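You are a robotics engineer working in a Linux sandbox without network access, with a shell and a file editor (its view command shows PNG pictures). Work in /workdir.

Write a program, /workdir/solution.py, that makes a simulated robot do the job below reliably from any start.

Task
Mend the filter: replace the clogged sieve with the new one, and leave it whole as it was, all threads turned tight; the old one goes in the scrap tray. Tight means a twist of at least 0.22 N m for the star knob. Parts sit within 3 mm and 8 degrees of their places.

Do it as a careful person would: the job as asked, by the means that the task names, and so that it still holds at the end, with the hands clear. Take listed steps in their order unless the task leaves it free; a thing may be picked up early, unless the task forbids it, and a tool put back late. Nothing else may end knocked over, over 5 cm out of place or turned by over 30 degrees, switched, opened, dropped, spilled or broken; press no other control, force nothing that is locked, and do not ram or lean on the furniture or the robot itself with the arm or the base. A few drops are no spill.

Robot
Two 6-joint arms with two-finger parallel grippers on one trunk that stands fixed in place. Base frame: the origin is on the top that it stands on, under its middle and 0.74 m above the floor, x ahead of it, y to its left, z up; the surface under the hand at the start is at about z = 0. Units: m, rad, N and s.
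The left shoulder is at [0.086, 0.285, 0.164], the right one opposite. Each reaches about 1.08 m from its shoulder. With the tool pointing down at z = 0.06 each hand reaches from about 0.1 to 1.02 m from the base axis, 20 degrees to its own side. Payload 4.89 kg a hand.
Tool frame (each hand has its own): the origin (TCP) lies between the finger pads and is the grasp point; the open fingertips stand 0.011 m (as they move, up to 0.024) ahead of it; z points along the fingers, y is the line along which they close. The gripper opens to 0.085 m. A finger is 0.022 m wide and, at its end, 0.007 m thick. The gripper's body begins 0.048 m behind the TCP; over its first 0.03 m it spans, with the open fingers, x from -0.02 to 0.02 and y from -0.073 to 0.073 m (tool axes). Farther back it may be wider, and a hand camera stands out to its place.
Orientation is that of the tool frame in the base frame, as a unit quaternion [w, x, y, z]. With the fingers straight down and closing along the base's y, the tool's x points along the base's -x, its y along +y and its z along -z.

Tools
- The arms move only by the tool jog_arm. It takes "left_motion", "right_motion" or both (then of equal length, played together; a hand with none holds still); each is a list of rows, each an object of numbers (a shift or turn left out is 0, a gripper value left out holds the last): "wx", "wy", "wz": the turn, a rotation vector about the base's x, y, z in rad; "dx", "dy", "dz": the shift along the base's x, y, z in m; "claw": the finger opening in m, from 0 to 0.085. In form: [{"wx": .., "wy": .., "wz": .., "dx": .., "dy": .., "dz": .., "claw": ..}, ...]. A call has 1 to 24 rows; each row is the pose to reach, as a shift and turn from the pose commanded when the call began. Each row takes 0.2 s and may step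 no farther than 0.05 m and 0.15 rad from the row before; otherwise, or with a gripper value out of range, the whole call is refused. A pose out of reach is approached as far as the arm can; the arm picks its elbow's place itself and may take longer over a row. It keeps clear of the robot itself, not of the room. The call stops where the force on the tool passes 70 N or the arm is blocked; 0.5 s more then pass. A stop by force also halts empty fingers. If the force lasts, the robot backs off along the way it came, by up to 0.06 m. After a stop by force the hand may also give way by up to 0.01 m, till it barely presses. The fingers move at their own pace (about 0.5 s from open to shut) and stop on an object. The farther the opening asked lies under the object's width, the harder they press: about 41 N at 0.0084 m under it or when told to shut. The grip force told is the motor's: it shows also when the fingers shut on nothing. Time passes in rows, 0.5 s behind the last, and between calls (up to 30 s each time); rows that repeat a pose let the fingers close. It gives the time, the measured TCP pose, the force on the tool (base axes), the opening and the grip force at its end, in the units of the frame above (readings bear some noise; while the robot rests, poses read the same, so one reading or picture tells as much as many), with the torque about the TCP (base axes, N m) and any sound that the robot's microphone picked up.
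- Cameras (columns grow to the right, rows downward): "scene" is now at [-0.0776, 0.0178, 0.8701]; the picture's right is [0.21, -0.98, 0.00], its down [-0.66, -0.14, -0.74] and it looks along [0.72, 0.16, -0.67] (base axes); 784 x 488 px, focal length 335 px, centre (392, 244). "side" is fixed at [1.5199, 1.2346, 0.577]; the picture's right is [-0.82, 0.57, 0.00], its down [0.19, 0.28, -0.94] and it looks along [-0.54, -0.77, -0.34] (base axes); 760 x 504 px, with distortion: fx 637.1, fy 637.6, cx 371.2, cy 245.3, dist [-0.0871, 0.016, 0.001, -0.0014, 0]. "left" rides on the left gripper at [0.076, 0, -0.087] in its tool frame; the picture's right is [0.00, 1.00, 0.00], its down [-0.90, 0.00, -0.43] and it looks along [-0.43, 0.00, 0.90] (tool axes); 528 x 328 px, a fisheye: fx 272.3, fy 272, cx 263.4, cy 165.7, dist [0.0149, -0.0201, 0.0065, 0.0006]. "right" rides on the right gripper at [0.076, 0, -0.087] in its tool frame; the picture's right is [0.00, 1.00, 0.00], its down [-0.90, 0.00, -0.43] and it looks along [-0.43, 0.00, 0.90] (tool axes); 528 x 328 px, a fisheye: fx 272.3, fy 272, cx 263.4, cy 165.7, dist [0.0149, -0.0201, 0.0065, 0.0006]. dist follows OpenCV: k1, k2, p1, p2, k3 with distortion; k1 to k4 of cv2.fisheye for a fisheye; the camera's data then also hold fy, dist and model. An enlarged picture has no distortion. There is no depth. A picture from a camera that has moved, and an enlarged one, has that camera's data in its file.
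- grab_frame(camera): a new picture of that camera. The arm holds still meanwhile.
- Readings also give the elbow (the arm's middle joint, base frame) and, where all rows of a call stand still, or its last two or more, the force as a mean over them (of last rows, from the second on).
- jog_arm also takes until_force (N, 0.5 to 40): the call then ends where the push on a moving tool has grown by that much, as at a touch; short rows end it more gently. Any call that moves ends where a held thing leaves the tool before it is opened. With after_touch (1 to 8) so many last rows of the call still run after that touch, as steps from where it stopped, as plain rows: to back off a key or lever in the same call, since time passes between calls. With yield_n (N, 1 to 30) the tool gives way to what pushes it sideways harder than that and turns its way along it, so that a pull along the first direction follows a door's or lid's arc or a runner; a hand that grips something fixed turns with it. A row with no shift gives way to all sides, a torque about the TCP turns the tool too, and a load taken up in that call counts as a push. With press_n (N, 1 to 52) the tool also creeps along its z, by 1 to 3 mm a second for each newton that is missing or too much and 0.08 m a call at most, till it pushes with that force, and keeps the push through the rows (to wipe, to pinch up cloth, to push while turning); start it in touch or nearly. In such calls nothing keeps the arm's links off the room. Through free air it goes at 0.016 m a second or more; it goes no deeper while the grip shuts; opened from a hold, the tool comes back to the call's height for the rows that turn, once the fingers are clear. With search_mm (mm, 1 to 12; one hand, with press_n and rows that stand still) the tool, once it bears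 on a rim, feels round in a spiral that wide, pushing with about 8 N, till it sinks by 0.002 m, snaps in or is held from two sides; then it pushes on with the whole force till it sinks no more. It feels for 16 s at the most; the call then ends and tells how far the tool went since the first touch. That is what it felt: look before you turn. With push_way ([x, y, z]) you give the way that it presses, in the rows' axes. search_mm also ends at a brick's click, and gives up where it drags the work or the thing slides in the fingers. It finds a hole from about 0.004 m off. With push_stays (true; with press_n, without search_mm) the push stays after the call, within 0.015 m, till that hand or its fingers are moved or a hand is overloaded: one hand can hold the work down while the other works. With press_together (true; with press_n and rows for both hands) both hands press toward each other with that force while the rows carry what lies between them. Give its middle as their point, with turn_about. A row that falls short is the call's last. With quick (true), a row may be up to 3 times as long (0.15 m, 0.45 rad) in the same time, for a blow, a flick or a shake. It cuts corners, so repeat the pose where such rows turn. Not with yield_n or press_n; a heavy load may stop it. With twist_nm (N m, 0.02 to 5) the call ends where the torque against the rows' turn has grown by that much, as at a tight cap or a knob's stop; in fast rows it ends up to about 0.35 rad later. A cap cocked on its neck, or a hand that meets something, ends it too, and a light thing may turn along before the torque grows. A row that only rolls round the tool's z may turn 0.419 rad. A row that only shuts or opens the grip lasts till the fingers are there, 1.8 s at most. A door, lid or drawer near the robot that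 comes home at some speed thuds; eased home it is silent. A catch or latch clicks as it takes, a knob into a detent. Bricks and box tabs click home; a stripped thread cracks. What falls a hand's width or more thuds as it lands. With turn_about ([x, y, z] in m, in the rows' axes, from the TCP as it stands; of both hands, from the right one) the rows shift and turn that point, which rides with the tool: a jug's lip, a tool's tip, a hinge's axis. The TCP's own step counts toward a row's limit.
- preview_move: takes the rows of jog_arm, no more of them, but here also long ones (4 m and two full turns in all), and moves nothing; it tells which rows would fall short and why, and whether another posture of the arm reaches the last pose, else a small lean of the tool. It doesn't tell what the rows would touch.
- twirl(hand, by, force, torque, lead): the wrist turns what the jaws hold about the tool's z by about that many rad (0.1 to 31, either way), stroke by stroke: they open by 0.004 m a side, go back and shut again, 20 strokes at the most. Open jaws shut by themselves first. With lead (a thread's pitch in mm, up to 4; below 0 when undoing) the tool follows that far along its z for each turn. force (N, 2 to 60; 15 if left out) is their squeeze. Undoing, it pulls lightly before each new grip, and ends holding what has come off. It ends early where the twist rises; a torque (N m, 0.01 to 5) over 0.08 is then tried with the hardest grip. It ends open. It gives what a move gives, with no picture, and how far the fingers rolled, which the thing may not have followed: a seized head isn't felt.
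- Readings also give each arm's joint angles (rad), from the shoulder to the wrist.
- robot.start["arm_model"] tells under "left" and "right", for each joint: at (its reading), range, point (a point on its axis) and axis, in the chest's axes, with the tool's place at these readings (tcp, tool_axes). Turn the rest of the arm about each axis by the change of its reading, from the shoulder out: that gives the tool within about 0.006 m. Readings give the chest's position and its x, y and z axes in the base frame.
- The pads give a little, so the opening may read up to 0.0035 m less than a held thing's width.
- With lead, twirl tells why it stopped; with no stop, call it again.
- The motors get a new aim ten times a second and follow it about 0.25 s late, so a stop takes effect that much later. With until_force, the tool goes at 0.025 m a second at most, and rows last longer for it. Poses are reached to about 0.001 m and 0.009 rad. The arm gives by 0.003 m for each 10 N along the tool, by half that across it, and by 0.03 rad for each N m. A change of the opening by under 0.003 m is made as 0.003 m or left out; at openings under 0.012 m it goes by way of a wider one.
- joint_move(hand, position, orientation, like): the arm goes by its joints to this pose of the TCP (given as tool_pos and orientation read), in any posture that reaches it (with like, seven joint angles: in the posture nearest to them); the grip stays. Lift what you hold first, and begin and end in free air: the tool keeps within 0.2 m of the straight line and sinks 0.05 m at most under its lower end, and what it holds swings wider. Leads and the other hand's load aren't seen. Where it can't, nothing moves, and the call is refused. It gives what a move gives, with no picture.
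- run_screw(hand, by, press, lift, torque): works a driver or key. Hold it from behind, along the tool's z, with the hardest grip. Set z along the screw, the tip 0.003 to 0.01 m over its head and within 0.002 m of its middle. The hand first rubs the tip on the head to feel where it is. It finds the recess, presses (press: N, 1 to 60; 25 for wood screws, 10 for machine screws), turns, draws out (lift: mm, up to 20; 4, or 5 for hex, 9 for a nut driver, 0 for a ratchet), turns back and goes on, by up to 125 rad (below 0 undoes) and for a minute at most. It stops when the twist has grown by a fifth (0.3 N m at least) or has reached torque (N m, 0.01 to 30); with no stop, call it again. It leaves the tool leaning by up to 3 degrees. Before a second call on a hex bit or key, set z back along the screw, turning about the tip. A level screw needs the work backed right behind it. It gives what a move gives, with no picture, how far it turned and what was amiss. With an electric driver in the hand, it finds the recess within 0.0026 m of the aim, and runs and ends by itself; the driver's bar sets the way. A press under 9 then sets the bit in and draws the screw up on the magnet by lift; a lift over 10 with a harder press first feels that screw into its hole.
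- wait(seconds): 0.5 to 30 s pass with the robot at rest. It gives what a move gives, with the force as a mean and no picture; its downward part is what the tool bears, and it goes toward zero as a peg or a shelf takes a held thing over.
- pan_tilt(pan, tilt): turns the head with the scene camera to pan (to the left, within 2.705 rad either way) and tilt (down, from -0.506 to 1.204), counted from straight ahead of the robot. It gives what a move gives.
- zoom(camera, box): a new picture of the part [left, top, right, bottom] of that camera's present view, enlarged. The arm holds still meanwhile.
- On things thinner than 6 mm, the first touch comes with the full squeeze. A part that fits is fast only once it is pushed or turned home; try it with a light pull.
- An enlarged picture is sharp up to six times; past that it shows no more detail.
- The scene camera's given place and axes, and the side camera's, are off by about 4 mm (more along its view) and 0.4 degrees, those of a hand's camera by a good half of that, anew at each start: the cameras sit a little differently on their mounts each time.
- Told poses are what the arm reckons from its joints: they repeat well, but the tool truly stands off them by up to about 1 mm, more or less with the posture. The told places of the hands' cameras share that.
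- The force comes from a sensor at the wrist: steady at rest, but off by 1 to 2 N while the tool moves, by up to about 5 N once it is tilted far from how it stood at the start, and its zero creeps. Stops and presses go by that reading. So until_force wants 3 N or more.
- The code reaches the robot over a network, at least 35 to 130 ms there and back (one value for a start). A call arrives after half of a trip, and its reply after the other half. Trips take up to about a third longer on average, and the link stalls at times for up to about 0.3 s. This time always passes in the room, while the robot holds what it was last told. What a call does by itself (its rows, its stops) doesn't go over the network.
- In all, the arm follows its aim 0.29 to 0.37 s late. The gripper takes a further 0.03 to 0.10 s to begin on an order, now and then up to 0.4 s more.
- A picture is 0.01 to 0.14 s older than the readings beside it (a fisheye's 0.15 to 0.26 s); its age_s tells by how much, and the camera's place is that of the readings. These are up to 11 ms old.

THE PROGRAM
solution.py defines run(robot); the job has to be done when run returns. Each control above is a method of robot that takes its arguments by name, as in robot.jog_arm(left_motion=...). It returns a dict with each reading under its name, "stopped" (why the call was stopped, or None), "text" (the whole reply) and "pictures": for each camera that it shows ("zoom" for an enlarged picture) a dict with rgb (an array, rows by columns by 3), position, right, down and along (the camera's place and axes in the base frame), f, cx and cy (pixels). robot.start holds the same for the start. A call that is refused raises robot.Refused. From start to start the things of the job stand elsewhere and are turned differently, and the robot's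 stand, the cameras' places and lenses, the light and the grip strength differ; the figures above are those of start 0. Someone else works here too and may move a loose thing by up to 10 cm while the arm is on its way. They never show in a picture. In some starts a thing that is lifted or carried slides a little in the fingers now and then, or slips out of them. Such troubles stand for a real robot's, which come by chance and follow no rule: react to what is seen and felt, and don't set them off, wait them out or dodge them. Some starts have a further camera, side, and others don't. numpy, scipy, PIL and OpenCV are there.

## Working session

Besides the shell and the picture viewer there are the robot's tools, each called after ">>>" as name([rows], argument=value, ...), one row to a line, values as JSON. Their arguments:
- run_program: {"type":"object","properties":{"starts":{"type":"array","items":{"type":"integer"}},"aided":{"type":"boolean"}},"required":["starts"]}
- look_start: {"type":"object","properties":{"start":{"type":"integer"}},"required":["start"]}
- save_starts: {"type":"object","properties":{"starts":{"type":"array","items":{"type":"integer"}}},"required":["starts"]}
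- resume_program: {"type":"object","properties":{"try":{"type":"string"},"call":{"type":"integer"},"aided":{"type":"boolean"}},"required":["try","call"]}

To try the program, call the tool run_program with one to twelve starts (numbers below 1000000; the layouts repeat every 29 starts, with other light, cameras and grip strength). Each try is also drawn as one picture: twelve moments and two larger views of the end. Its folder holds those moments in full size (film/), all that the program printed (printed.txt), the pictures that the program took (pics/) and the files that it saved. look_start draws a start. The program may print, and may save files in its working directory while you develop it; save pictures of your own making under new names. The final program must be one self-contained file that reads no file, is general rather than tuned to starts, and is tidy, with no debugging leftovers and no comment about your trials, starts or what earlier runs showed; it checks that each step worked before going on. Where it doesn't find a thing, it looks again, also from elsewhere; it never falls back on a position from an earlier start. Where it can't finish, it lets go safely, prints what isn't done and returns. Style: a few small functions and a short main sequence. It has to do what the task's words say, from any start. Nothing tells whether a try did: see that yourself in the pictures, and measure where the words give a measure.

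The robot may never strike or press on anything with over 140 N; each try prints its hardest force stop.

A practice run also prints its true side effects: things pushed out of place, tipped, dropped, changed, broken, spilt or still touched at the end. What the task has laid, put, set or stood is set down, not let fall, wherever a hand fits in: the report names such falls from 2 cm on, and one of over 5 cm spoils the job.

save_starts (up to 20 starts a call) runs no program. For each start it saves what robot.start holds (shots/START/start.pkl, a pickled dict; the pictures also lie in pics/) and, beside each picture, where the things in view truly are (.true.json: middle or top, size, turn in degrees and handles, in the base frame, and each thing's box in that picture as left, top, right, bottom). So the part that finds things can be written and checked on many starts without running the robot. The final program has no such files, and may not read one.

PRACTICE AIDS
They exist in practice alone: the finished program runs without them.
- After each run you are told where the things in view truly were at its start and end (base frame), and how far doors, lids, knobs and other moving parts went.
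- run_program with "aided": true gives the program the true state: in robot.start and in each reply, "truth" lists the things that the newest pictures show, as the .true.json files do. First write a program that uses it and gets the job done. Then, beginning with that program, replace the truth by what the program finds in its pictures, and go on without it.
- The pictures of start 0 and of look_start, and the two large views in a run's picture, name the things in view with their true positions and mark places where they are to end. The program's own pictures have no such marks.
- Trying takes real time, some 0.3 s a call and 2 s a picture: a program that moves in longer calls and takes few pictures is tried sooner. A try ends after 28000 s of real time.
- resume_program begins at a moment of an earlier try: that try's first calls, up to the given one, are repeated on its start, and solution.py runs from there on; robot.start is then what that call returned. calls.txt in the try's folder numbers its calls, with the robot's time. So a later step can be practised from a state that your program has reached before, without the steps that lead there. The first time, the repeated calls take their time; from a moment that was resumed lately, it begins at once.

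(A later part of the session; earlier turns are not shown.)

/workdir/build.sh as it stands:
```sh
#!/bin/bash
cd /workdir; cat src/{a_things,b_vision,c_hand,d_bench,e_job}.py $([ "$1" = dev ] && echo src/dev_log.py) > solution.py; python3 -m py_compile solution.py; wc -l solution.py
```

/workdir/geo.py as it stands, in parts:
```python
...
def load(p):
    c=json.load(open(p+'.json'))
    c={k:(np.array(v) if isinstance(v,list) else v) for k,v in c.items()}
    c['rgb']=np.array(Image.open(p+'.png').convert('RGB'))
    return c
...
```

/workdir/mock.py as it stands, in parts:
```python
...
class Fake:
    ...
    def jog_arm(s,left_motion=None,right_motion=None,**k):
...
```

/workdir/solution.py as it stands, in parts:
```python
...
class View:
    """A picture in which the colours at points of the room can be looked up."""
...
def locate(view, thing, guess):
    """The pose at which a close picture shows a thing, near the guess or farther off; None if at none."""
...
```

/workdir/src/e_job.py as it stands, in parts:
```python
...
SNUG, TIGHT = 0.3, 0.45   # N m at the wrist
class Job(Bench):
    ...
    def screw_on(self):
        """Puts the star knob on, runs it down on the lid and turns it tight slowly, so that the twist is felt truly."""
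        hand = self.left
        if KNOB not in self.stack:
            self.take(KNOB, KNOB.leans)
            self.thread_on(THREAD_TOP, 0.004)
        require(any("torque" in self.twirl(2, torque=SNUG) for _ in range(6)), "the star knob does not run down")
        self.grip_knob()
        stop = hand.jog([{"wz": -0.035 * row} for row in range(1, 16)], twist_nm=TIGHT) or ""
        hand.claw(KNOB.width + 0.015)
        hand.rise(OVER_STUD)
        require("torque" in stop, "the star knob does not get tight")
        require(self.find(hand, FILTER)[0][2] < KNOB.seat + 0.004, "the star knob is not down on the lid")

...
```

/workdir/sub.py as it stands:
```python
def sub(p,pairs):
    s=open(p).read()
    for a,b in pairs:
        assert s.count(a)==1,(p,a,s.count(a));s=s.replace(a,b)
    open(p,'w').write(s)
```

>>> run_program(starts=[1211,1214,1228,1237,1257,1280], aided=true)

```text
start 1211: the program ran to its end; ended at 831 s after 297 calls; force stops 0; side effects: none; picture: runs/030_start1211/film.png
truly, at the start (base frame, m): new sieve middle [0.814, 0.029, 0.026], turned -141.0 degrees; coarse strainer middle [0.86, 0.26, 0.075], turned 90.0 degrees; splash baffle middle [0.86, 0.26, 0.093], turned 90.0 degrees; filter lid middle [0.86, 0.26, 0.099], turned 90.0 degrees; star knob middle [0.86, 0.26, 0.131], turned 90.0 degrees; scrap tray top [0.855, 0.485, 0.004], turned 122.0 degrees; leaflet middle [0.627, 0.299, 0.133], turned 97.0 degrees; mask box middle [0.48, -0.24, 0.04], turned 94.0 degrees; scrap tray middle [0.855, 0.485, 0.014], turned 122.0 degrees
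truly, at the end (base frame, m): new sieve middle [0.86, 0.261, 0.04], turned -142.0 degrees; coarse strainer middle [0.861, 0.261, 0.075], turned 127.0 degrees; splash baffle middle [0.861, 0.261, 0.093], turned 27.0 degrees; filter lid middle [0.861, 0.261, 0.099], turned 109.0 degrees; star knob middle [0.86, 0.261, 0.131], turned -55.0 degrees; clogged sieve middle [0.855, 0.486, 0.03], turned 90.0 degrees; scrap tray top [0.855, 0.485, 0.004], turned 122.0 degrees; pumice tub middle [0.286, -0.51, 0.05], turned -70.0 degrees
Setback: the fingers missed the coarse strainer.
The new sieve is in, the filter is shut tight and the clogged sieve is in the scrap tray.

start 1214: the program ran to its end; ended at 837 s after 285 calls; force stops 0; side effects: none; picture: runs/030_start1214/film.png
truly, at the start (base frame, m): new sieve middle [0.904, -0.006, 0.026], turned 53.0 degrees; coarse strainer middle [0.86, 0.21, 0.075], turned 90.0 degrees; splash baffle middle [0.86, 0.21, 0.093], turned 90.0 degrees; filter lid middle [0.86, 0.21, 0.099], turned 90.0 degrees; star knob middle [0.86, 0.21, 0.131], turned 90.0 degrees; scrap tray top [0.873, 0.496, 0.004], turned 93.0 degrees; leaflet middle [0.627, 0.27, 0.133], turned 73.0 degrees; mask box middle [0.48, -0.29, 0.04], turned 94.0 degrees
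truly, at the end (base frame, m): new sieve middle [0.86, 0.209, 0.04], turned 106.0 degrees; coarse strainer middle [0.86, 0.209, 0.075], turned 46.0 degrees; splash baffle middle [0.861, 0.209, 0.093], turned 146.0 degrees; filter lid middle [0.86, 0.209, 0.099], turned 102.0 degrees; star knob middle [0.86, 0.209, 0.131], turned 56.0 degrees; clogged sieve middle [0.874, 0.495, 0.03], turned 94.0 degrees; scrap tray top [0.873, 0.496, 0.004], turned 93.0 degrees; mask box middle [0.48, -0.29, 0.04], turned 94.0 degrees; pumice tub middle [0.286, -0.56, 0.05], turned -70.0 degrees
The new sieve is in, the filter is shut tight and the clogged sieve is in the scrap tray.

start 1228: the program ran to its end; ended at 817 s after 275 calls; force stops 0; side effects: none; picture: runs/030_start1228/film.png
truly, at the start (base frame, m): new sieve middle [0.928, 0.036, 0.026], turned 178.0 degrees; coarse strainer middle [0.86, 0.21, 0.075], turned 90.0 degrees; splash baffle middle [0.86, 0.21, 0.093], turned 90.0 degrees; filter lid middle [0.86, 0.21, 0.099], turned 90.0 degrees; star knob middle [0.86, 0.21, 0.131], turned 90.0 degrees; scrap tray top [0.956, 0.417, 0.004], turned 122.0 degrees; leaflet middle [0.631, 0.308, 0.133], turned 79.0 degrees; mask box middle [0.48, -0.29, 0.04], turned 94.0 degrees
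truly, at the end (base frame, m): new sieve middle [0.861, 0.21, 0.04], turned 170.0 degrees; coarse strainer middle [0.861, 0.211, 0.075], turned 165.0 degrees; splash baffle middle [0.861, 0.211, 0.093], turned 82.0 degrees; filter lid middle [0.861, 0.211, 0.099], turned 103.0 degrees; star knob middle [0.86, 0.211, 0.131], turned 55.0 degrees; clogged sieve middle [0.947, 0.431, 0.03], turned 111.0 degrees; scrap tray top [0.956, 0.417, 0.004], turned 122.0 degrees; mask box middle [0.48, -0.29, 0.04], turned 94.0 degrees; pumice tub middle [0.286, -0.56, 0.05], turned -70.0 degrees
The new sieve is in, the filter is shut tight and the clogged sieve is in the scrap tray.

start 1237: the program ran to its end; ended at 802 s after 277 calls; force stops 0; side effects: none; picture: runs/030_start1237/film.png
truly, at the start (base frame, m): new sieve middle [0.876, -0.102, 0.026], turned -100.0 degrees; coarse strainer middle [0.86, 0.21, 0.075], turned 90.0 degrees; splash baffle middle [0.86, 0.21, 0.093], turned 90.0 degrees; filter lid middle [0.86, 0.21, 0.099], turned 90.0 degrees; star knob middle [0.86, 0.21, 0.131], turned 90.0 degrees; scrap tray top [0.902, 0.51, 0.004], turned 93.0 degrees; leaflet middle [0.605, 0.336, 0.133], turned 91.0 degrees; mask box middle [0.48, -0.29, 0.04], turned 94.0 degrees
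truly, at the end (base frame, m): new sieve middle [0.86, 0.211, 0.04], turned -100.0 degrees; coarse strainer middle [0.859, 0.211, 0.075], turned 69.0 degrees; splash baffle middle [0.859, 0.211, 0.093], turned 70.0 degrees; filter lid middle [0.859, 0.211, 0.099], turned 70.0 degrees; star knob middle [0.86, 0.211, 0.131], turned 86.0 degrees; clogged sieve middle [0.903, 0.509, 0.03], turned -50.0 degrees; scrap tray top [0.902, 0.51, 0.004], turned 93.0 degrees; mask box middle [0.48, -0.29, 0.04], turned 94.0 degrees; leaflet middle [0.605, 0.336, 0.133], turned 91.0 degrees; pumice tub middle [0.286, -0.56, 0.05], turned -70.0 degrees
The new sieve is in, the filter is shut tight and the clogged sieve is in the scrap tray.

start 1257: the program ran to its end; ended at 832 s after 281 calls; force stops 0; side effects: none; picture: runs/030_start1257/film.png
truly, at the start (base frame, m): new sieve middle [0.928, 0.035, 0.026], turned 178.0 degrees; coarse strainer middle [0.86, 0.21, 0.075], turned 90.0 degrees; splash baffle middle [0.86, 0.21, 0.093], turned 90.0 degrees; filter lid middle [0.86, 0.21, 0.099], turned 90.0 degrees; star knob middle [0.86, 0.21, 0.131], turned 90.0 degrees; scrap tray top [0.956, 0.417, 0.004], turned 122.0 degrees; leaflet middle [0.631, 0.308, 0.133], turned 79.0 degrees; mask box middle [0.48, -0.29, 0.04], turned 94.0 degrees
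truly, at the end (base frame, m): new sieve middle [0.86, 0.212, 0.04], turned 177.0 degrees; coarse strainer middle [0.86, 0.211, 0.075], turned 149.0 degrees; splash baffle middle [0.86, 0.212, 0.093], turned 88.0 degrees; filter lid middle [0.86, 0.212, 0.099], turned 69.0 degrees; star knob middle [0.86, 0.212, 0.131], turned -37.0 degrees; clogged sieve middle [0.953, 0.435, 0.03], turned 131.0 degrees; scrap tray top [0.956, 0.417, 0.004], turned 122.0 degrees; mask box middle [0.48, -0.29, 0.04], turned 94.0 degrees; pumice tub middle [0.286, -0.56, 0.05], turned -70.0 degrees
The new sieve is in, the filter is shut tight and the clogged sieve is in the scrap tray.

start 1280: the program ran to its end; ended at 855 s after 281 calls; force stops 0; side effects: none; picture: runs/030_start1280/film.png
truly, at the start (base frame, m): new sieve middle [0.959, -0.044, 0.026], turned -97.0 degrees; coarse strainer middle [0.86, 0.21, 0.075], turned 90.0 degrees; splash baffle middle [0.86, 0.21, 0.093], turned 90.0 degrees; filter lid middle [0.86, 0.21, 0.099], turned 90.0 degrees; star knob middle [0.86, 0.21, 0.131], turned 90.0 degrees; scrap tray top [0.926, 0.402, 0.004], turned 76.0 degrees; mask box middle [0.48, -0.29, 0.04], turned 94.0 degrees; leaflet middle [0.617, 0.2, 0.133], turned 85.0 degrees
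truly, at the end (base frame, m): new sieve middle [0.861, 0.212, 0.04], turned -79.0 degrees; coarse strainer middle [0.86, 0.212, 0.075], turned 88.0 degrees; splash baffle middle [0.861, 0.212, 0.093], turned 69.0 degrees; filter lid middle [0.861, 0.212, 0.099], turned 109.0 degrees; star knob middle [0.86, 0.212, 0.131], turned -55.0 degrees; clogged sieve middle [0.928, 0.4, 0.03], turned 90.0 degrees; scrap tray top [0.926, 0.402, 0.004], turned 76.0 degrees; mask box middle [0.48, -0.29, 0.04], turned 94.0 degrees; pumice tub middle [0.286, -0.56, 0.05], turned -70.0 degrees
The new sieve is in, the filter is shut tight and the clogged sieve is in the scrap tray.
```

```bash
cd /workdir && ./build.sh; p=$(ls -d runs/* | tail -1 | cut -c1-8); for d in ${p}_*; do echo $d; grep -E "torque|SETBACK" $d/log.txt | cut -c1-230; grep "LOC star" $d/log.txt | tail -2 | cut -c1-150; done
```

```text
755 solution.py
runs/030_start1211
166 477 SETBACK the fingers missed the coarse strainer
282 808 twi l 0 [0.8575 0.2597 0.1462] [-1.88  0.    0.  ] [-1.2, -0.8, -0.5] 0.0 0.054 the twist at the wrist rose to the torque asked for {'fingers rolled': 0.0, 'strokes': 2}
291 821 jog l 15 [0.8602 0.2611 0.1459] [-2.02   0.004  0.   ] [-1.6, 1.5, 0.5] -0.44 0.036 row 5 (left hand): the torque grew by the amount asked 
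286 812 LOC star knob [ 0.8575  0.2594  0.1202 -0.8501  0.    ] [0.99, 0.84, 0.84] moved 0 err [-0.5 -0.6 -0.3] tilt 0
296 825 LOC star knob [ 0.86    0.2607  0.1202 -0.9654  0.    ] [0.98, 0.84, 0.84] moved 3 err [-0.  -0.3 -0.3] tilt 0
runs/030_start1214
270 812 twi l 0 [0.8566 0.2094 0.1456] [-1.948  0.006  0.002] [0.9, -0.4, 0.8] 0.0 0.0536 the twist at the wrist rose to the torque asked for {'fingers rolled': 0.14, 'strokes': 2}
279 827 jog l 15 [0.8598 0.2093 0.146 ] [-2.181  0.002  0.001] [-0.9, 0.0, 1.8] -0.32 0.036 row 8 (left hand): the torque grew by the amount asked 
274 816 LOC star knob [0.8568 0.2095 0.1203 0.1249 0.    ] [0.99, 0.81, 0.81] moved 0 err [-0.2 -0.5 -0.2] tilt 0
284 832 LOC star knob [ 0.8597  0.2086  0.1214 -0.0768  0.    ] [0.99, 0.81, 0.82] moved 3 err [-0.3 -0.4  0.9] tilt 0
runs/030_start1228
260 789 twi l 0 [0.8568 0.2096 0.1457] [-1.882 -0.004  0.002] [0.5, -0.1, -0.2] 0.01 0.0536 the twist at the wrist rose to the torque asked for {'fingers rolled': 0.14, 'strokes': 2}
269 806 jog l 15 [0.8593 0.2098 0.1456] [-2.186  0.     0.   ] [-3.3, 1.8, 1.1] -0.28 0.0356 row 10 (left hand): the torque grew by the amount asked 
264 793 LOC star knob [0.8566 0.2104 0.1203 0.1921 0.    ] [0.99, 0.85, 0.85] moved 1 err [-0.4 -0.6 -0.2] tilt 0
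274 811 LOC star knob [ 0.8594  0.2107  0.1205 -0.0817  0.    ] [0.99, 0.85, 0.85] moved 3 err [-0.6 -0.3  0. ] tilt 0
runs/030_start1237
262 782 twi l 0 [0.8588 0.2108 0.1456] [ 0.507 -0.001 -0.002] [0.5, -0.5, 0.3] 0.01 0.0541 the twist at the wrist rose to the torque asked for {'fingers rolled': 0.157, 'strokes': 2}
271 794 jog l 15 [0.8592 0.211  0.146 ] [ 1.49  -0.001  0.001] [1.9, -0.2, 0.4] -0.36 0.0355 row 3 (left hand): the torque grew by the amount asked 
266 786 LOC star knob [0.8575 0.2101 0.12   0.4995 0.    ] [0.97, 0.85, 0.85] moved 0 err [-0.5  0.1 -0.5] tilt 0
276 799 LOC star knob [0.8589 0.2107 0.12   0.4467 0.    ] [0.99, 0.85, 0.85] moved 2 err [-1.1 -0.3 -0.5] tilt 0
runs/030_start1257
266 810 twi l 0 [0.8573 0.2103 0.1453] [-1.564  0.007  0.001] [0.0, 0.7, 0.5] 0.0 0.0541 the twist at the wrist rose to the torque asked for {'fingers rolled': 0.122, 'strokes': 2}
275 823 jog l 15 [0.8596 0.2114 0.1459] [-1.702  0.002  0.004] [-0.8, 1.1, 1.4] -0.45 0.0361 row 5 (left hand): the torque grew by the amount asked 
270 813 LOC star knob [ 0.8573  0.2107  0.12   -0.5379  0.    ] [0.98, 0.86, 0.86] moved 0 err [ 0.3 -0.3 -0.5] tilt 0
280 827 LOC star knob [ 0.8595  0.2118  0.1202 -0.6484  0.    ] [0.97, 0.86, 0.86] moved 2 err [-0.5 -0.2 -0.3] tilt 0
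runs/030_start1280
266 832 twi l 0 [0.8579 0.2104 0.1462] [-1.926  0.001 -0.002] [0.1, 0.6, -0.2] 0.0 0.054 the twist at the wrist rose to the torque asked for {'fingers rolled': 0.14, 'strokes': 2}
275 845 jog l 15 [0.8603 0.2113 0.146 ] [-2.017 -0.001  0.002] [1.7, 1.3, 0.5] -0.39 0.0357 row 4 (left hand): the torque grew by the amount asked 
270 836 LOC star knob [0.8583 0.2108 0.1202 0.1585 0.    ] [0.97, 0.87, 0.87] moved 1 err [ 0.3 -0.2 -0.3] tilt 0
280 850 LOC star knob [0.861  0.2116 0.1198 0.0817 0.    ] [0.97, 0.87, 0.87] moved 3 err [ 1.  -0.4 -0.7] tilt 0
```

```bash
cd /workdir && cat > probes/yaws.py <<'E'
import pickle,glob,sys
for d in sorted(glob.glob('runs/%s_*'%sys.argv[1])):
    R=[r for r in pickle.load(open(d+'/recs.pkl','rb')) if r['kind']=='view']
    out=[]
    for r in R[-4:]:
        t=r['truth']; k=t['star knob']['yaw']; f=t['suction filter']
        out.append('%d: f %.0f (%.3f %.3f) rel %.0f'%(r['n'],f['yaw'],*f['centre'][:2],(k-f['yaw']+180)%360-180))
    print(d[5:],' | '.join(out))
E
python3 probes/yaws.py 030; sed -n '/^264 /,$p' runs/030_start1228/log.txt | cut -c1-170 | head -14
```

```text
030_start1211 268: f 90 (0.858 0.260) rel -128 | 277: f 90 (0.858 0.260) rel -128 | 286: f 90 (0.858 0.260) rel -138 | 296: f 88 (0.860 0.261) rel -143
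030_start1214 256: f 90 (0.858 0.210) rel -10 | 265: f 90 (0.857 0.210) rel -9 | 274: f 90 (0.857 0.210) rel -22 | 284: f 82 (0.860 0.209) rel -26
030_start1228 246: f 90 (0.858 0.210) rel -8 | 255: f 90 (0.858 0.211) rel -7 | 264: f 91 (0.857 0.211) rel -20 | 274: f 82 (0.860 0.211) rel -27
030_start1237 248: f 90 (0.859 0.210) rel 11 | 257: f 90 (0.858 0.210) rel 11 | 266: f 90 (0.858 0.210) rel -2 | 276: f 89 (0.860 0.211) rel -3
030_start1257 252: f 90 (0.858 0.210) rel -108 | 261: f 90 (0.857 0.210) rel -107 | 270: f 90 (0.857 0.211) rel -121 | 280: f 88 (0.860 0.212) rel -125
030_start1280 252: f 90 (0.859 0.210) rel -129 | 261: f 90 (0.858 0.211) rel -129 | 270: f 90 (0.858 0.211) rel -141 | 280: f 89 (0.860 0.212) rel -144
264 793 LOC star knob [0.8566 0.2104 0.1203 0.1921 0.    ] [0.99, 0.85, 0.85] moved 1 err [-0.4 -0.6 -0.2] tilt 0
264 793 >> grasp star knob
265 795 jog l 1 [0.8466 0.1511 0.2395] [-1.742 -0.003 -0.003] [0.4, 0.1, -0.7] 0.01 0.0507  
266 797 jog l 3 [0.8597 0.2102 0.1867] [-1.905 -0.002 -0.001] [0.2, -0.4, 0.3] 0.02 0.0507  
267 800 jog l 9 [0.8601 0.2089 0.146 ] [-1.905 -0.002 -0.001] [0.0, -0.1, 0.0] 0.03 0.0507  
267 800 low -0.4 0.0
268 802 jog l 1 [0.8585 0.2095 0.146 ] [-1.899  0.     0.   ] [-4.4, 0.5, -0.1] -0.07 0.0356  
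269 806 jog l 15 [0.8593 0.2098 0.1456] [-2.186  0.     0.   ] [-3.3, 1.8, 1.1] -0.28 0.0356 row 10 (left hand): the torque grew by the amount asked 
270 807 jog l 1 [0.8592 0.2098 0.1456] [-2.174  0.     0.   ] [0.1, 0.0, -0.3] 0.01 0.0507  
271 808 jog l 2 [0.8593 0.2097 0.1851] [-2.174  0.001  0.003] [0.4, 0.3, -0.7] -0.01 0.0507  
272 810 jog l 3 [0.8273 0.1593 0.2397] [-2.094 -0.004 -0.005] [0.7, 0.2, -0.4] 0.0 0.0507  
273 811 jog l 1 [0.8273 0.1593 0.2399] [-2.094 -0.003 -0.002] [0.7, 0.2, -0.5] -0.01 0.0507  
274 811 LOC star knob [ 0.8594  0.2107  0.1205 -0.0817  0.    ] [0.99, 0.85, 0.85] moved 3 err [-0.6 -0.3  0. ] tilt 0
275 817 jog l 20 [0.6496 0.5198 0.4798] [ 0.002 -0.002 -0.004] [0.3, -0.5, 0.1] 0.02 0.0507  
```

```bash
cd /workdir && cp solution.py final_backup.py && cat > probes/p7.py <<'E'
import numpy as np
def rel(r):
    t={t["name"]: t for t in r["truth"]}; f=t["suction filter"]
    return (t["star knob"]["yaw"]-f["yaw"]+180)%360-180, f["yaw"], f["centre"][:2]
def run(robot):
    print("start", rel(robot.start))
    r=robot.jog_arm(left_motion=[{"wz":-0.035*i} for i in range(1,16)], twist_nm=0.45, press_n=12)
    print(rel(r), r["t"], r["left_tool_pos"], r["left_ft_force"], r["left_moment"], r["stopped"])
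    r=robot.jog_arm(left_motion=[{"claw":0.051}])
    print(rel(r), r["left_tool_pos"], r["left_ft_force"])
    for X in (0.45,0.45):
        r=robot.jog_arm(left_motion=[{"claw":0.0}])
        r=robot.jog_arm(left_motion=[{"wz":0.035*i} for i in range(1,15)])
        a=rel(r)
        r=robot.jog_arm(left_motion=[{"wz":-0.035*i} for i in range(1,24)], twist_nm=X, press_n=12)
        print(a, rel(r), r["left_tool_pos"], r["left_ft_force"], r["left_moment"], r["stopped"])
        r=robot.jog_arm(left_motion=[{"claw":0.051}])
E
cp probes/p7.py solution.py
```

```text
(no output)
```

>>> resume_program(try="030_start1228", call=268, aided=true)

```text
start 1228: the program ran to its end; ended at 830 s after 10 calls; force stops 0; side effects: none; picture: runs/031_start1228/film.png
truly, at the start (base frame, m): new sieve middle [0.928, 0.036, 0.026], turned 178.0 degrees; coarse strainer middle [0.86, 0.21, 0.075], turned 90.0 degrees; splash baffle middle [0.86, 0.21, 0.093], turned 90.0 degrees; filter lid middle [0.86, 0.21, 0.099], turned 90.0 degrees; star knob middle [0.86, 0.21, 0.131], turned 90.0 degrees; scrap tray top [0.956, 0.417, 0.004], turned 122.0 degrees; leaflet middle [0.631, 0.308, 0.133], turned 79.0 degrees; mask box middle [0.48, -0.29, 0.04], turned 94.0 degrees
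truly, at the end (base frame, m): new sieve middle [0.858, 0.212, 0.04], turned 180.0 degrees; coarse strainer middle [0.858, 0.212, 0.075], turned 174.0 degrees; splash baffle middle [0.858, 0.212, 0.093], turned 91.0 degrees; filter lid middle [0.858, 0.212, 0.099], turned 113.0 degrees; star knob middle [0.857, 0.212, 0.131], turned 70.0 degrees; clogged sieve middle [0.947, 0.431, 0.03], turned 111.0 degrees; scrap tray top [0.956, 0.417, 0.004], turned 122.0 degrees; suction filter middle [0.857, 0.212, 0.067], turned 92.0 degrees; leaflet middle [0.631, 0.308, 0.133], turned 79.0 degrees; scrap tray middle [0.956, 0.417, 0.014], turned 122.0 degrees; mask box middle [0.48, -0.29, 0.04], turned 94.0 degrees; pumice tub middle [0.286, -0.56, 0.05], turned -70.0 degrees
start (-20.0, 91.0, [0.858, 0.21])
(-22.0, 90.0, [0.859, 0.211]) 802.9 [0.8581, 0.2102, 0.1455] [-1.9, 1.9, 2.1] [-0.06, -0.36, -0.37] stopped in row 3 (left hand): the torque grew by the amount asked; the commanded pose is now the measured one
(-22.0, 90.0, [0.859, 0.211]) [0.8579, 0.2103, 0.1455] [0.1, 0.0, -0.1]
(6.0, 91.0, [0.858, 0.211]) (-21.0, 91.0, [0.858, 0.211]) [0.8574, 0.2104, 0.1454] [-1.9, 1.1, 1.9] [-0.23, -0.47, -0.03] stopped in row 15 (left hand): the torque grew by the amount asked; the commanded pose is now the measured one
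(6.0, 92.0, [0.857, 0.212]) (-22.0, 92.0, [0.857, 0.212]) [0.8569, 0.2106, 0.1451] [-3.2, 0.8, 2.6] [0.24, -0.1, -0.08] stopped in row 16 (left hand): the torque grew by the amount asked; the commanded pose is now the measured one
```

```bash
cd /workdir && ./build.sh
```

```text
755 solution.py
```

```bash
cd /workdir && python3 - <<'E'
from sub import sub
sub('src/e_job.py',[
('''        """Puts the star knob on, runs it down on the lid and turns it tight slowly, so that the twist is felt truly."""
''','''        """Puts the star knob on, runs it down and turns it tight slowly, pressing the filter on the bench."""
'''),
('twist_nm=TIGHT) or ""','twist_nm=TIGHT, press_n=12) or ""')])
E
./build.sh && cp solution.py final_backup.py && python3 -m pyflakes solution.py 2>&1 | head; grep -n -A16 "def screw_on" solution.py; grep -c -i "truth\|pickle\|open(" solution.py
```

```text
755 solution.py
python3.13: No module named pyflakes
681:    def screw_on(self):
682-        """Puts the star knob on, runs it down and turns it tight slowly, pressing the filter on the bench."""
683-        hand = self.left
684-        if KNOB not in self.stack:
685-            self.take(KNOB, KNOB.leans)
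686-            self.thread_on(THREAD_TOP, 0.004)
687-        require(any("torque" in self.twirl(2, torque=SNUG) for _ in range(6)), "the star knob does not run down")
688-        self.grip_knob()
689-        stop = hand.jog([{"wz": -0.035 * row} for row in range(1, 16)], twist_nm=TIGHT, press_n=12) or ""
690-        hand.claw(KNOB.width + 0.015)
691-        hand.rise(OVER_STUD)
692-        require("torque" in stop, "the star knob does not get tight")
693-        require(self.find(hand, FILTER)[0][2] < KNOB.seat + 0.004, "the star knob is not down on the lid")
694-
695-    def withdraw(self):
696-        for hand, pose in ((self.right, RIGHT_REST), (self.left, LOOKOUTS[-1])):
697-            self.travel(hand, pose)
0
```

>>> run_program(starts=[2030,2061,2091,2121,2152,2182,2214,2244,2275,2305,2340,2374])

```text
start 2030: the program ran to its end; ended at 790 s after 274 calls; force stops 0; side effects: none; picture: runs/032_start2030/film.png
truly, at the start (base frame, m): new sieve middle [0.781, 0.002, 0.026], turned 71.0 degrees; splash baffle middle [0.86, 0.21, 0.093], turned 90.0 degrees; filter lid middle [0.86, 0.21, 0.099], turned 90.0 degrees; star knob middle [0.86, 0.21, 0.131], turned 90.0 degrees; scrap tray top [0.926, 0.465, 0.004], turned 94.0 degrees; leaflet middle [0.557, 0.242, 0.133], turned 94.0 degrees; mask box middle [0.48, -0.29, 0.04], turned 94.0 degrees
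truly, at the end (base frame, m): new sieve middle [0.86, 0.211, 0.04], turned 61.0 degrees; coarse strainer middle [0.859, 0.21, 0.075], turned 85.0 degrees; splash baffle middle [0.86, 0.211, 0.093], turned 85.0 degrees; filter lid middle [0.859, 0.211, 0.099], turned 66.0 degrees; star knob middle [0.859, 0.211, 0.131], turned -59.0 degrees; clogged sieve middle [0.926, 0.465, 0.03], turned 90.0 degrees; scrap tray top [0.926, 0.465, 0.004], turned 94.0 degrees; mask box middle [0.48, -0.29, 0.04], turned 94.0 degrees; pumice tub middle [0.286, -0.56, 0.05], turned -70.0 degrees
The new sieve is in, the filter is shut tight and the clogged sieve is in the scrap tray.

start 2061: the program ran to its end; ended at 794 s after 290 calls; force stops 0; side effects: none; picture: runs/032_start2061/film.png
truly, at the start (base frame, m): new sieve middle [0.906, 0.037, 0.026], turned -34.0 degrees; coarse strainer middle [0.86, 0.21, 0.075], turned 90.0 degrees; splash baffle middle [0.86, 0.21, 0.093], turned 90.0 degrees; filter lid middle [0.86, 0.21, 0.099], turned 90.0 degrees; star knob middle [0.86, 0.21, 0.131], turned 90.0 degrees; scrap tray top [0.962, 0.396, 0.004], turned 115.0 degrees; leaflet middle [0.513, 0.154, 0.133], turned 92.0 degrees; mask box middle [0.48, -0.29, 0.04], turned 94.0 degrees
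truly, at the end (base frame, m): new sieve middle [0.859, 0.211, 0.04], turned -35.0 degrees; coarse strainer middle [0.859, 0.21, 0.075], turned 90.0 degrees; splash baffle middle [0.859, 0.21, 0.093], turned 69.0 degrees; filter lid middle [0.859, 0.21, 0.099], turned 130.0 degrees; star knob middle [0.859, 0.211, 0.131], turned 68.0 degrees; clogged sieve middle [0.963, 0.396, 0.03], turned 172.0 degrees; scrap tray top [0.962, 0.396, 0.004], turned 115.0 degrees; mask box middle [0.48, -0.29, 0.04], turned 94.0 degrees; pumice tub middle [0.286, -0.56, 0.05], turned -70.0 degrees
Setback: the fingers missed the filter lid.
The new sieve is in, the filter is shut tight and the clogged sieve is in the scrap tray.

start 2091: the program ran to its end; ended at 873 s after 289 calls; force stops 0; side effects: none; picture: runs/032_start2091/film.png
truly, at the start (base frame, m): new sieve middle [0.985, 0.043, 0.026], turned 19.0 degrees; coarse strainer middle [0.86, 0.21, 0.075], turned 90.0 degrees; splash baffle middle [0.86, 0.21, 0.093], turned 90.0 degrees; filter lid middle [0.86, 0.21, 0.099], turned 90.0 degrees; star knob middle [0.86, 0.21, 0.131], turned 90.0 degrees; scrap tray top [0.927, 0.411, 0.004], turned 88.0 degrees; leaflet middle [0.586, 0.279, 0.133], turned 88.0 degrees; mask box middle [0.48, -0.29, 0.04], turned 94.0 degrees
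truly, at the end (base frame, m): new sieve middle [0.859, 0.212, 0.04], turned 39.0 degrees; coarse strainer middle [0.859, 0.211, 0.075], turned 88.0 degrees; splash baffle middle [0.859, 0.211, 0.093], turned 90.0 degrees; filter lid middle [0.859, 0.211, 0.099], turned 70.0 degrees; star knob middle [0.859, 0.211, 0.131], turned -52.0 degrees; clogged sieve middle [0.93, 0.412, 0.03], turned 90.0 degrees; scrap tray top [0.927, 0.411, 0.004], turned 88.0 degrees; mask box middle [0.48, -0.29, 0.04], turned 94.0 degrees; pumice tub middle [0.286, -0.56, 0.05], turned -70.0 degrees
The new sieve is in, the filter is shut tight and the clogged sieve is in the scrap tray.

start 2121: the program ran to its end; ended at 825 s after 292 calls; force stops 0; side effects: none; picture: runs/032_start2121/film.png
truly, at the start (base frame, m): new sieve middle [0.959, -0.044, 0.026], turned -97.0 degrees; coarse strainer middle [0.86, 0.21, 0.075], turned 90.0 degrees; splash baffle middle [0.86, 0.21, 0.093], turned 90.0 degrees; filter lid middle [0.86, 0.21, 0.099], turned 90.0 degrees; star knob middle [0.86, 0.21, 0.131], turned 90.0 degrees; scrap tray top [0.926, 0.402, 0.004], turned 76.0 degrees; leaflet middle [0.617, 0.2, 0.133], turned 85.0 degrees; mask box middle [0.48, -0.29, 0.04], turned 94.0 degrees
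truly, at the end (base frame, m): new sieve middle [0.86, 0.21, 0.04], turned -83.0 degrees; coarse strainer middle [0.86, 0.211, 0.075], turned 84.0 degrees; splash baffle middle [0.86, 0.211, 0.093], turned 85.0 degrees; filter lid middle [0.86, 0.21, 0.099], turned 68.0 degrees; star knob middle [0.859, 0.211, 0.131], turned -57.0 degrees; clogged sieve middle [0.928, 0.4, 0.03], turned 92.0 degrees; scrap tray top [0.926, 0.402, 0.004], turned 76.0 degrees; mask box middle [0.48, -0.29, 0.04], turned 94.0 degrees; pumice tub middle [0.286, -0.56, 0.05], turned -70.0 degrees
Setback: the fingers missed the new sieve.
The new sieve is in, the filter is shut tight and the clogged sieve is in the scrap tray.

start 2152: the program ran to its end; ended at 834 s after 287 calls; force stops 0; side effects: none; picture: runs/032_start2152/film.png
truly, at the start (base frame, m): new sieve middle [0.766, 0.056, 0.026], turned -74.0 degrees; splash baffle middle [0.86, 0.21, 0.093], turned 90.0 degrees; filter lid middle [0.86, 0.21, 0.099], turned 90.0 degrees; star knob middle [0.86, 0.21, 0.131], turned 90.0 degrees; scrap tray top [0.823, 0.418, 0.004], turned 100.0 degrees; mask box middle [0.48, -0.29, 0.04], turned 94.0 degrees; leaflet middle [0.583, 0.17, 0.133], turned 94.0 degrees
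truly, at the end (base frame, m): new sieve middle [0.858, 0.211, 0.04], turned -74.0 degrees; coarse strainer middle [0.858, 0.21, 0.075], turned 90.0 degrees; splash baffle middle [0.858, 0.21, 0.093], turned 91.0 degrees; filter lid middle [0.857, 0.211, 0.099], turned 90.0 degrees; star knob middle [0.858, 0.211, 0.131], turned -78.0 degrees; clogged sieve middle [0.825, 0.42, 0.03], turned 90.0 degrees; scrap tray top [0.823, 0.418, 0.004], turned 100.0 degrees; mask box middle [0.48, -0.29, 0.04], turned 94.0 degrees; pumice tub middle [0.286, -0.56, 0.05], turned -70.0 degrees
The new sieve is in, the filter is shut tight and the clogged sieve is in the scrap tray.

start 2182: the program ran to its end; ended at 777 s after 273 calls; force stops 0; side effects: none; picture: runs/032_start2182/film.png
truly, at the start (base frame, m): new sieve middle [0.917, 0.044, 0.026], turned -87.0 degrees; coarse strainer middle [0.86, 0.21, 0.075], turned 90.0 degrees; splash baffle middle [0.86, 0.21, 0.093], turned 90.0 degrees; filter lid middle [0.86, 0.21, 0.099], turned 90.0 degrees; star knob middle [0.86, 0.21, 0.131], turned 90.0 degrees; scrap tray top [0.821, 0.486, 0.004], turned 91.0 degrees; leaflet middle [0.615, 0.106, 0.133], turned 109.0 degrees; mask box middle [0.48, -0.29, 0.04], turned 94.0 degrees
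truly, at the end (base frame, m): new sieve middle [0.859, 0.211, 0.04], turned -88.0 degrees; coarse strainer middle [0.859, 0.211, 0.075], turned 88.0 degrees; splash baffle middle [0.859, 0.21, 0.093], turned 69.0 degrees; filter lid middle [0.859, 0.211, 0.099], turned 108.0 degrees; star knob middle [0.859, 0.211, 0.131], turned -57.0 degrees; clogged sieve middle [0.821, 0.487, 0.03], turned 92.0 degrees; scrap tray top [0.821, 0.486, 0.004], turned 91.0 degrees; mask box middle [0.48, -0.29, 0.04], turned 94.0 degrees; pumice tub middle [0.286, -0.56, 0.05], turned -70.0 degrees
The new sieve is in, the filter is shut tight and the clogged sieve is in the scrap tray.

start 2214: the program ran to its end; ended at 865 s after 293 calls; force stops 0; side effects: none; picture: runs/032_start2214/film.png
truly, at the start (base frame, m): new sieve middle [0.928, 0.035, 0.026], turned 178.0 degrees; coarse strainer middle [0.86, 0.21, 0.075], turned 90.0 degrees; splash baffle middle [0.86, 0.21, 0.093], turned 90.0 degrees; filter lid middle [0.86, 0.21, 0.099], turned 90.0 degrees; star knob middle [0.86, 0.21, 0.131], turned 90.0 degrees; scrap tray top [0.956, 0.417, 0.004], turned 122.0 degrees; leaflet middle [0.631, 0.308, 0.133], turned 79.0 degrees; mask box middle [0.48, -0.29, 0.04], turned 94.0 degrees
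truly, at the end (base frame, m): new sieve middle [0.859, 0.21, 0.04], turned 57.0 degrees; coarse strainer middle [0.859, 0.211, 0.075], turned -110.0 degrees; splash baffle middle [0.859, 0.211, 0.093], turned 89.0 degrees; filter lid middle [0.859, 0.211, 0.099], turned 70.0 degrees; star knob middle [0.858, 0.211, 0.131], turned 88.0 degrees; clogged sieve middle [0.949, 0.432, 0.03], turned -50.0 degrees; scrap tray top [0.956, 0.417, 0.004], turned 122.0 degrees; mask box middle [0.48, -0.29, 0.04], turned 94.0 degrees; pumice tub middle [0.286, -0.56, 0.05], turned -70.0 degrees
Setback: the fingers missed the new sieve.
The new sieve is in, the filter is shut tight and the clogged sieve is in the scrap tray.

start 2244: the program ran to its end; ended at 827 s after 289 calls; force stops 0; side effects: none; picture: runs/032_start2244/film.png
truly, at the start (base frame, m): new sieve middle [1.002, 0.025, 0.026], turned -32.0 degrees; coarse strainer middle [0.86, 0.21, 0.075], turned 90.0 degrees; splash baffle middle [0.86, 0.21, 0.093], turned 90.0 degrees; filter lid middle [0.86, 0.21, 0.099], turned 90.0 degrees; star knob middle [0.86, 0.21, 0.131], turned 90.0 degrees; scrap tray top [0.866, 0.44, 0.004], turned 64.0 degrees; leaflet middle [0.541, 0.144, 0.133], turned 86.0 degrees; mask box middle [0.48, -0.29, 0.04], turned 94.0 degrees
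truly, at the end (base frame, m): new sieve middle [0.86, 0.211, 0.04], turned -13.0 degrees; coarse strainer middle [0.86, 0.211, 0.075], turned 49.0 degrees; splash baffle middle [0.86, 0.212, 0.093], turned 29.0 degrees; filter lid middle [0.86, 0.211, 0.099], turned 68.0 degrees; star knob middle [0.86, 0.212, 0.131], turned -34.0 degrees; clogged sieve middle [0.867, 0.439, 0.03], turned 109.0 degrees; scrap tray top [0.866, 0.44, 0.004], turned 64.0 degrees; mask box middle [0.48, -0.29, 0.04], turned 94.0 degrees; pumice tub middle [0.286, -0.56, 0.05], turned -70.0 degrees
The new sieve is in, the filter is shut tight and the clogged sieve is in the scrap tray.

start 2275: the program ran to its end; ended at 883 s after 333 calls; force stops 0; side effects: none; picture: runs/032_start2275/film.png
truly, at the start (base frame, m): new sieve middle [0.943, -0.025, 0.026], turned 29.0 degrees; coarse strainer middle [0.86, 0.21, 0.075], turned 90.0 degrees; splash baffle middle [0.86, 0.21, 0.093], turned 90.0 degrees; filter lid middle [0.86, 0.21, 0.099], turned 90.0 degrees; star knob middle [0.86, 0.21, 0.131], turned 90.0 degrees; scrap tray top [0.845, 0.527, 0.004], turned 61.0 degrees; leaflet middle [0.573, 0.145, 0.133], turned 92.0 degrees; mask box middle [0.48, -0.29, 0.04], turned 94.0 degrees
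truly, at the end (base frame, m): new sieve middle [0.859, 0.211, 0.04], turned 63.0 degrees; coarse strainer middle [0.859, 0.211, 0.075], turned 112.0 degrees; splash baffle middle [0.859, 0.211, 0.093], turned 68.0 degrees; filter lid middle [0.86, 0.212, 0.099], turned 87.0 degrees; star knob middle [0.859, 0.211, 0.131], turned -57.0 degrees; clogged sieve middle [0.846, 0.528, 0.03], turned 92.0 degrees; scrap tray top [0.845, 0.527, 0.004], turned 61.0 degrees; mask box middle [0.48, -0.29, 0.04], turned 94.0 degrees; pumice tub middle [0.286, -0.56, 0.05], turned -70.0 degrees
Setback: the part slipped out of the fingers.
Setback: the fingers missed the filter lid.
The new sieve is in, the filter is shut tight and the clogged sieve is in the scrap tray.

start 2305: the program ran to its end; ended at 749 s after 258 calls; force stops 0; side effects: none; picture: runs/032_start2305/film.png
truly, at the start (base frame, m): new sieve middle [0.839, 0.074, 0.026], turned 112.0 degrees; coarse strainer middle [0.86, 0.21, 0.075], turned 90.0 degrees; splash baffle middle [0.86, 0.21, 0.093], turned 90.0 degrees; filter lid middle [0.86, 0.21, 0.099], turned 90.0 degrees; star knob middle [0.86, 0.21, 0.131], turned 90.0 degrees; scrap tray top [0.872, 0.49, 0.004], turned 115.0 degrees; leaflet middle [0.516, 0.118, 0.133], turned 92.0 degrees; mask box middle [0.48, -0.29, 0.04], turned 94.0 degrees
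truly, at the end (base frame, m): new sieve middle [0.857, 0.209, 0.04], turned 111.0 degrees; coarse strainer middle [0.857, 0.21, 0.075], turned 49.0 degrees; splash baffle middle [0.858, 0.21, 0.093], turned 90.0 degrees; filter lid middle [0.858, 0.21, 0.099], turned 90.0 degrees; star knob middle [0.857, 0.21, 0.131], turned 65.0 degrees; clogged sieve middle [0.873, 0.49, 0.03], turned -50.0 degrees; scrap tray top [0.872, 0.49, 0.004], turned 115.0 degrees; mask box middle [0.48, -0.29, 0.04], turned 94.0 degrees; pumice tub middle [0.286, -0.56, 0.05], turned -70.0 degrees
The new sieve is in, the filter is shut tight and the clogged sieve is in the scrap tray.

start 2340: the program ran to its end; ended at 861 s after 299 calls; force stops 0; side effects: none; picture: runs/032_start2340/film.png
truly, at the start (base frame, m): new sieve middle [0.919, 0.007, 0.026], turned -54.0 degrees; coarse strainer middle [0.86, 0.21, 0.075], turned 90.0 degrees; splash baffle middle [0.86, 0.21, 0.093], turned 90.0 degrees; filter lid middle [0.86, 0.21, 0.099], turned 90.0 degrees; star knob middle [0.86, 0.21, 0.131], turned 90.0 degrees; scrap tray top [0.938, 0.45, 0.004], turned 100.0 degrees; mask box middle [0.48, -0.29, 0.04], turned 94.0 degrees; leaflet middle [0.654, 0.242, 0.133], turned 97.0 degrees
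truly, at the end (base frame, m): new sieve middle [0.858, 0.21, 0.04], turned 163.0 degrees; coarse strainer middle [0.858, 0.21, 0.075], turned 110.0 degrees; splash baffle middle [0.858, 0.21, 0.093], turned 90.0 degrees; filter lid middle [0.858, 0.21, 0.099], turned 110.0 degrees; star knob middle [0.858, 0.21, 0.131], turned 89.0 degrees; clogged sieve middle [0.938, 0.452, 0.03], turned 90.0 degrees; scrap tray top [0.938, 0.45, 0.004], turned 100.0 degrees; mask box middle [0.48, -0.29, 0.04], turned 94.0 degrees; pumice tub middle [0.286, -0.56, 0.05], turned -70.0 degrees
Setback: the fingers missed the new sieve.
The new sieve is in, the filter is shut tight and the clogged sieve is in the scrap tray.

start 2374: the program ran to its end; ended at 824 s after 288 calls; force stops 0; side effects: none; picture: runs/032_start2374/film.png
truly, at the start (base frame, m): new sieve middle [0.904, -0.006, 0.026], turned 53.0 degrees; coarse strainer middle [0.86, 0.21, 0.075], turned 90.0 degrees; splash baffle middle [0.86, 0.21, 0.093], turned 90.0 degrees; filter lid middle [0.86, 0.21, 0.099], turned 90.0 degrees; star knob middle [0.86, 0.21, 0.131], turned 90.0 degrees; scrap tray top [0.873, 0.496, 0.004], turned 93.0 degrees; leaflet middle [0.627, 0.27, 0.133], turned 73.0 degrees; mask box middle [0.48, -0.29, 0.04], turned 94.0 degrees
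truly, at the end (base frame, m): new sieve middle [0.859, 0.21, 0.04], turned 70.0 degrees; coarse strainer middle [0.859, 0.21, 0.075], turned 111.0 degrees; splash baffle middle [0.859, 0.21, 0.093], turned 71.0 degrees; filter lid middle [0.859, 0.211, 0.099], turned 67.0 degrees; star knob middle [0.859, 0.21, 0.131], turned 109.0 degrees; clogged sieve middle [0.874, 0.497, 0.03], turned 130.0 degrees; scrap tray top [0.873, 0.496, 0.004], turned 93.0 degrees; mask box middle [0.48, -0.29, 0.04], turned 94.0 degrees; pumice tub middle [0.286, -0.56, 0.05], turned -70.0 degrees
The new sieve is in, the filter is shut tight and the clogged sieve is in the scrap tray.
```

```bash
cd /workdir && python3 - <<'E'
import glob
from PIL import Image, ImageDraw
ds=sorted(glob.glob('/workdir/runs/032_*'))
W=Image.new('RGB',(1200,400))
for i,d in enumerate(ds):
    f=sorted(glob.glob(d+'/pics/*_zoom.png'))[-1]
    W.paste(Image.open(f).convert('RGB').resize((200,200)),(200*(i%6),200*(i//6)))
W.save('/workdir/view/ends032.png')
fs=sorted(glob.glob('/workdir/runs/032_start2275/pics/*_zoom.png'))
n=len(fs); cols=9; s=170
W=Image.new('RGB',(cols*s,s*((n+cols-1)//cols)))
for i,f in enumerate(fs):
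    m=Image.open(f).convert('RGB').resize((s,s)); ImageDraw.Draw(m).text((3,3),f.split('/')[-1][:3],fill='red')
    W.paste(m,(s*(i%cols),s*(i//cols)))
W.save('/workdir/view/seq2275.png')
E
```

```text
(no output)
```

View /workdir/view/ends032.png

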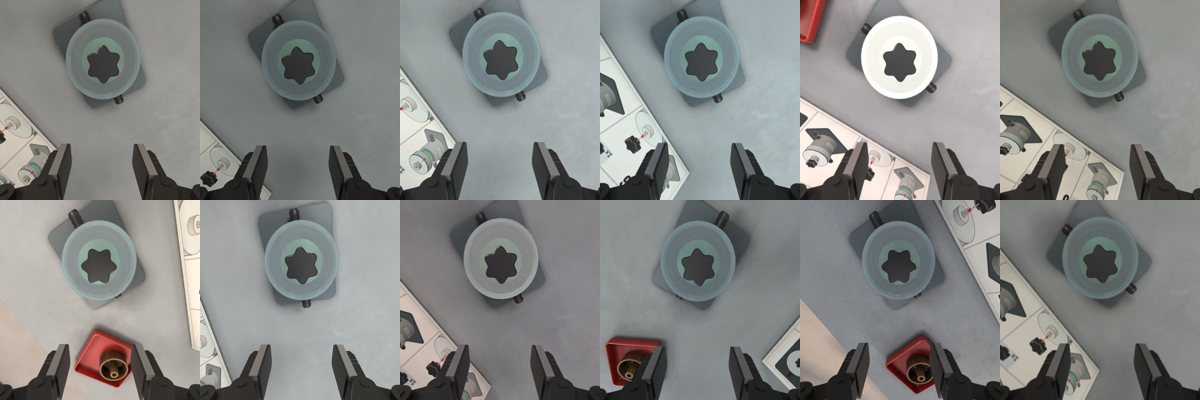

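View /workdir/view/seq2275.png

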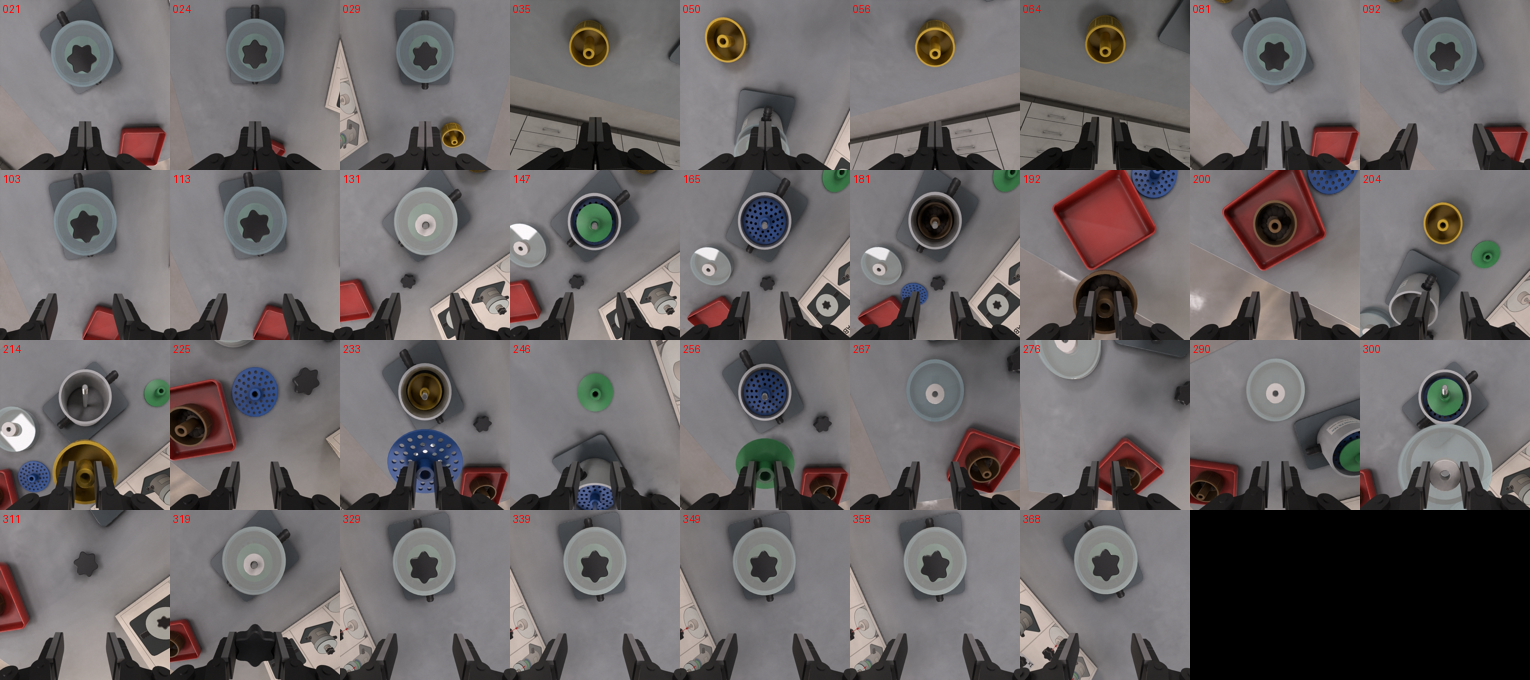

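```bash
cd /workdir && cat > probes/moved.py <<'E'
import sys,glob,json,numpy as np
from PIL import Image
sys.path.insert(0,'/workdir'); import final_backup as S
for a in sys.argv[1:]:
    d,name=a.split(':'); th=getattr(S,name); out=[]
    for f in sorted(glob.glob('runs/%s/pics/*_zoom.png'%d)):
        p=json.load(open(f[:-4]+'.json')); p['rgb']=np.array(Image.open(f).convert('RGB'))
        o=np.array(p['position']); v=S.View(p,o); h=p['rgb'].shape[0]
        ray=np.array(p['along'])+np.array(p['down'])*(0.3*h-p['cy'])/p['f']
        g=o+ray*(th.height-o[2])/ray[2]
        if o[2]>0.31: continue
        q=S.locate(v,th,np.array([g[0],g[1],0,0,0]))
        if q is not None and abs(q[2])<0.008: out.append('%s (%.3f %.3f)'%(f.split('/')[-1][:3],q[0],q[1]))
    print(a,*out)
E
timeout 550 python3 probes/moved.py 032_start2061:LID 032_start2121:NEW_SIEVE 032_start2214:NEW_SIEVE 032_start2340:NEW_SIEVE; cmp solution.py runs/032_start2030/solution.py && echo same
```

```text
032_start2061:LID 173 (0.717 0.295) 213 (0.716 0.295) 237 (0.731 0.196)
032_start2121:NEW_SIEVE 035 (0.962 -0.043) 171 (0.929 0.399) 174 (0.836 0.027) 184 (0.764 0.037) 187 (0.765 0.037)
032_start2214:NEW_SIEVE 035 (0.928 0.035) 050 (0.881 0.077) 053 (0.881 0.077) 184 (0.949 0.430) 187 (0.789 0.076)
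032_start2340:NEW_SIEVE 035 (0.920 0.009) 165 (0.936 0.454) 171 (0.678 -0.065) 182 (0.731 -0.055) 185 (0.731 -0.054)
same
```

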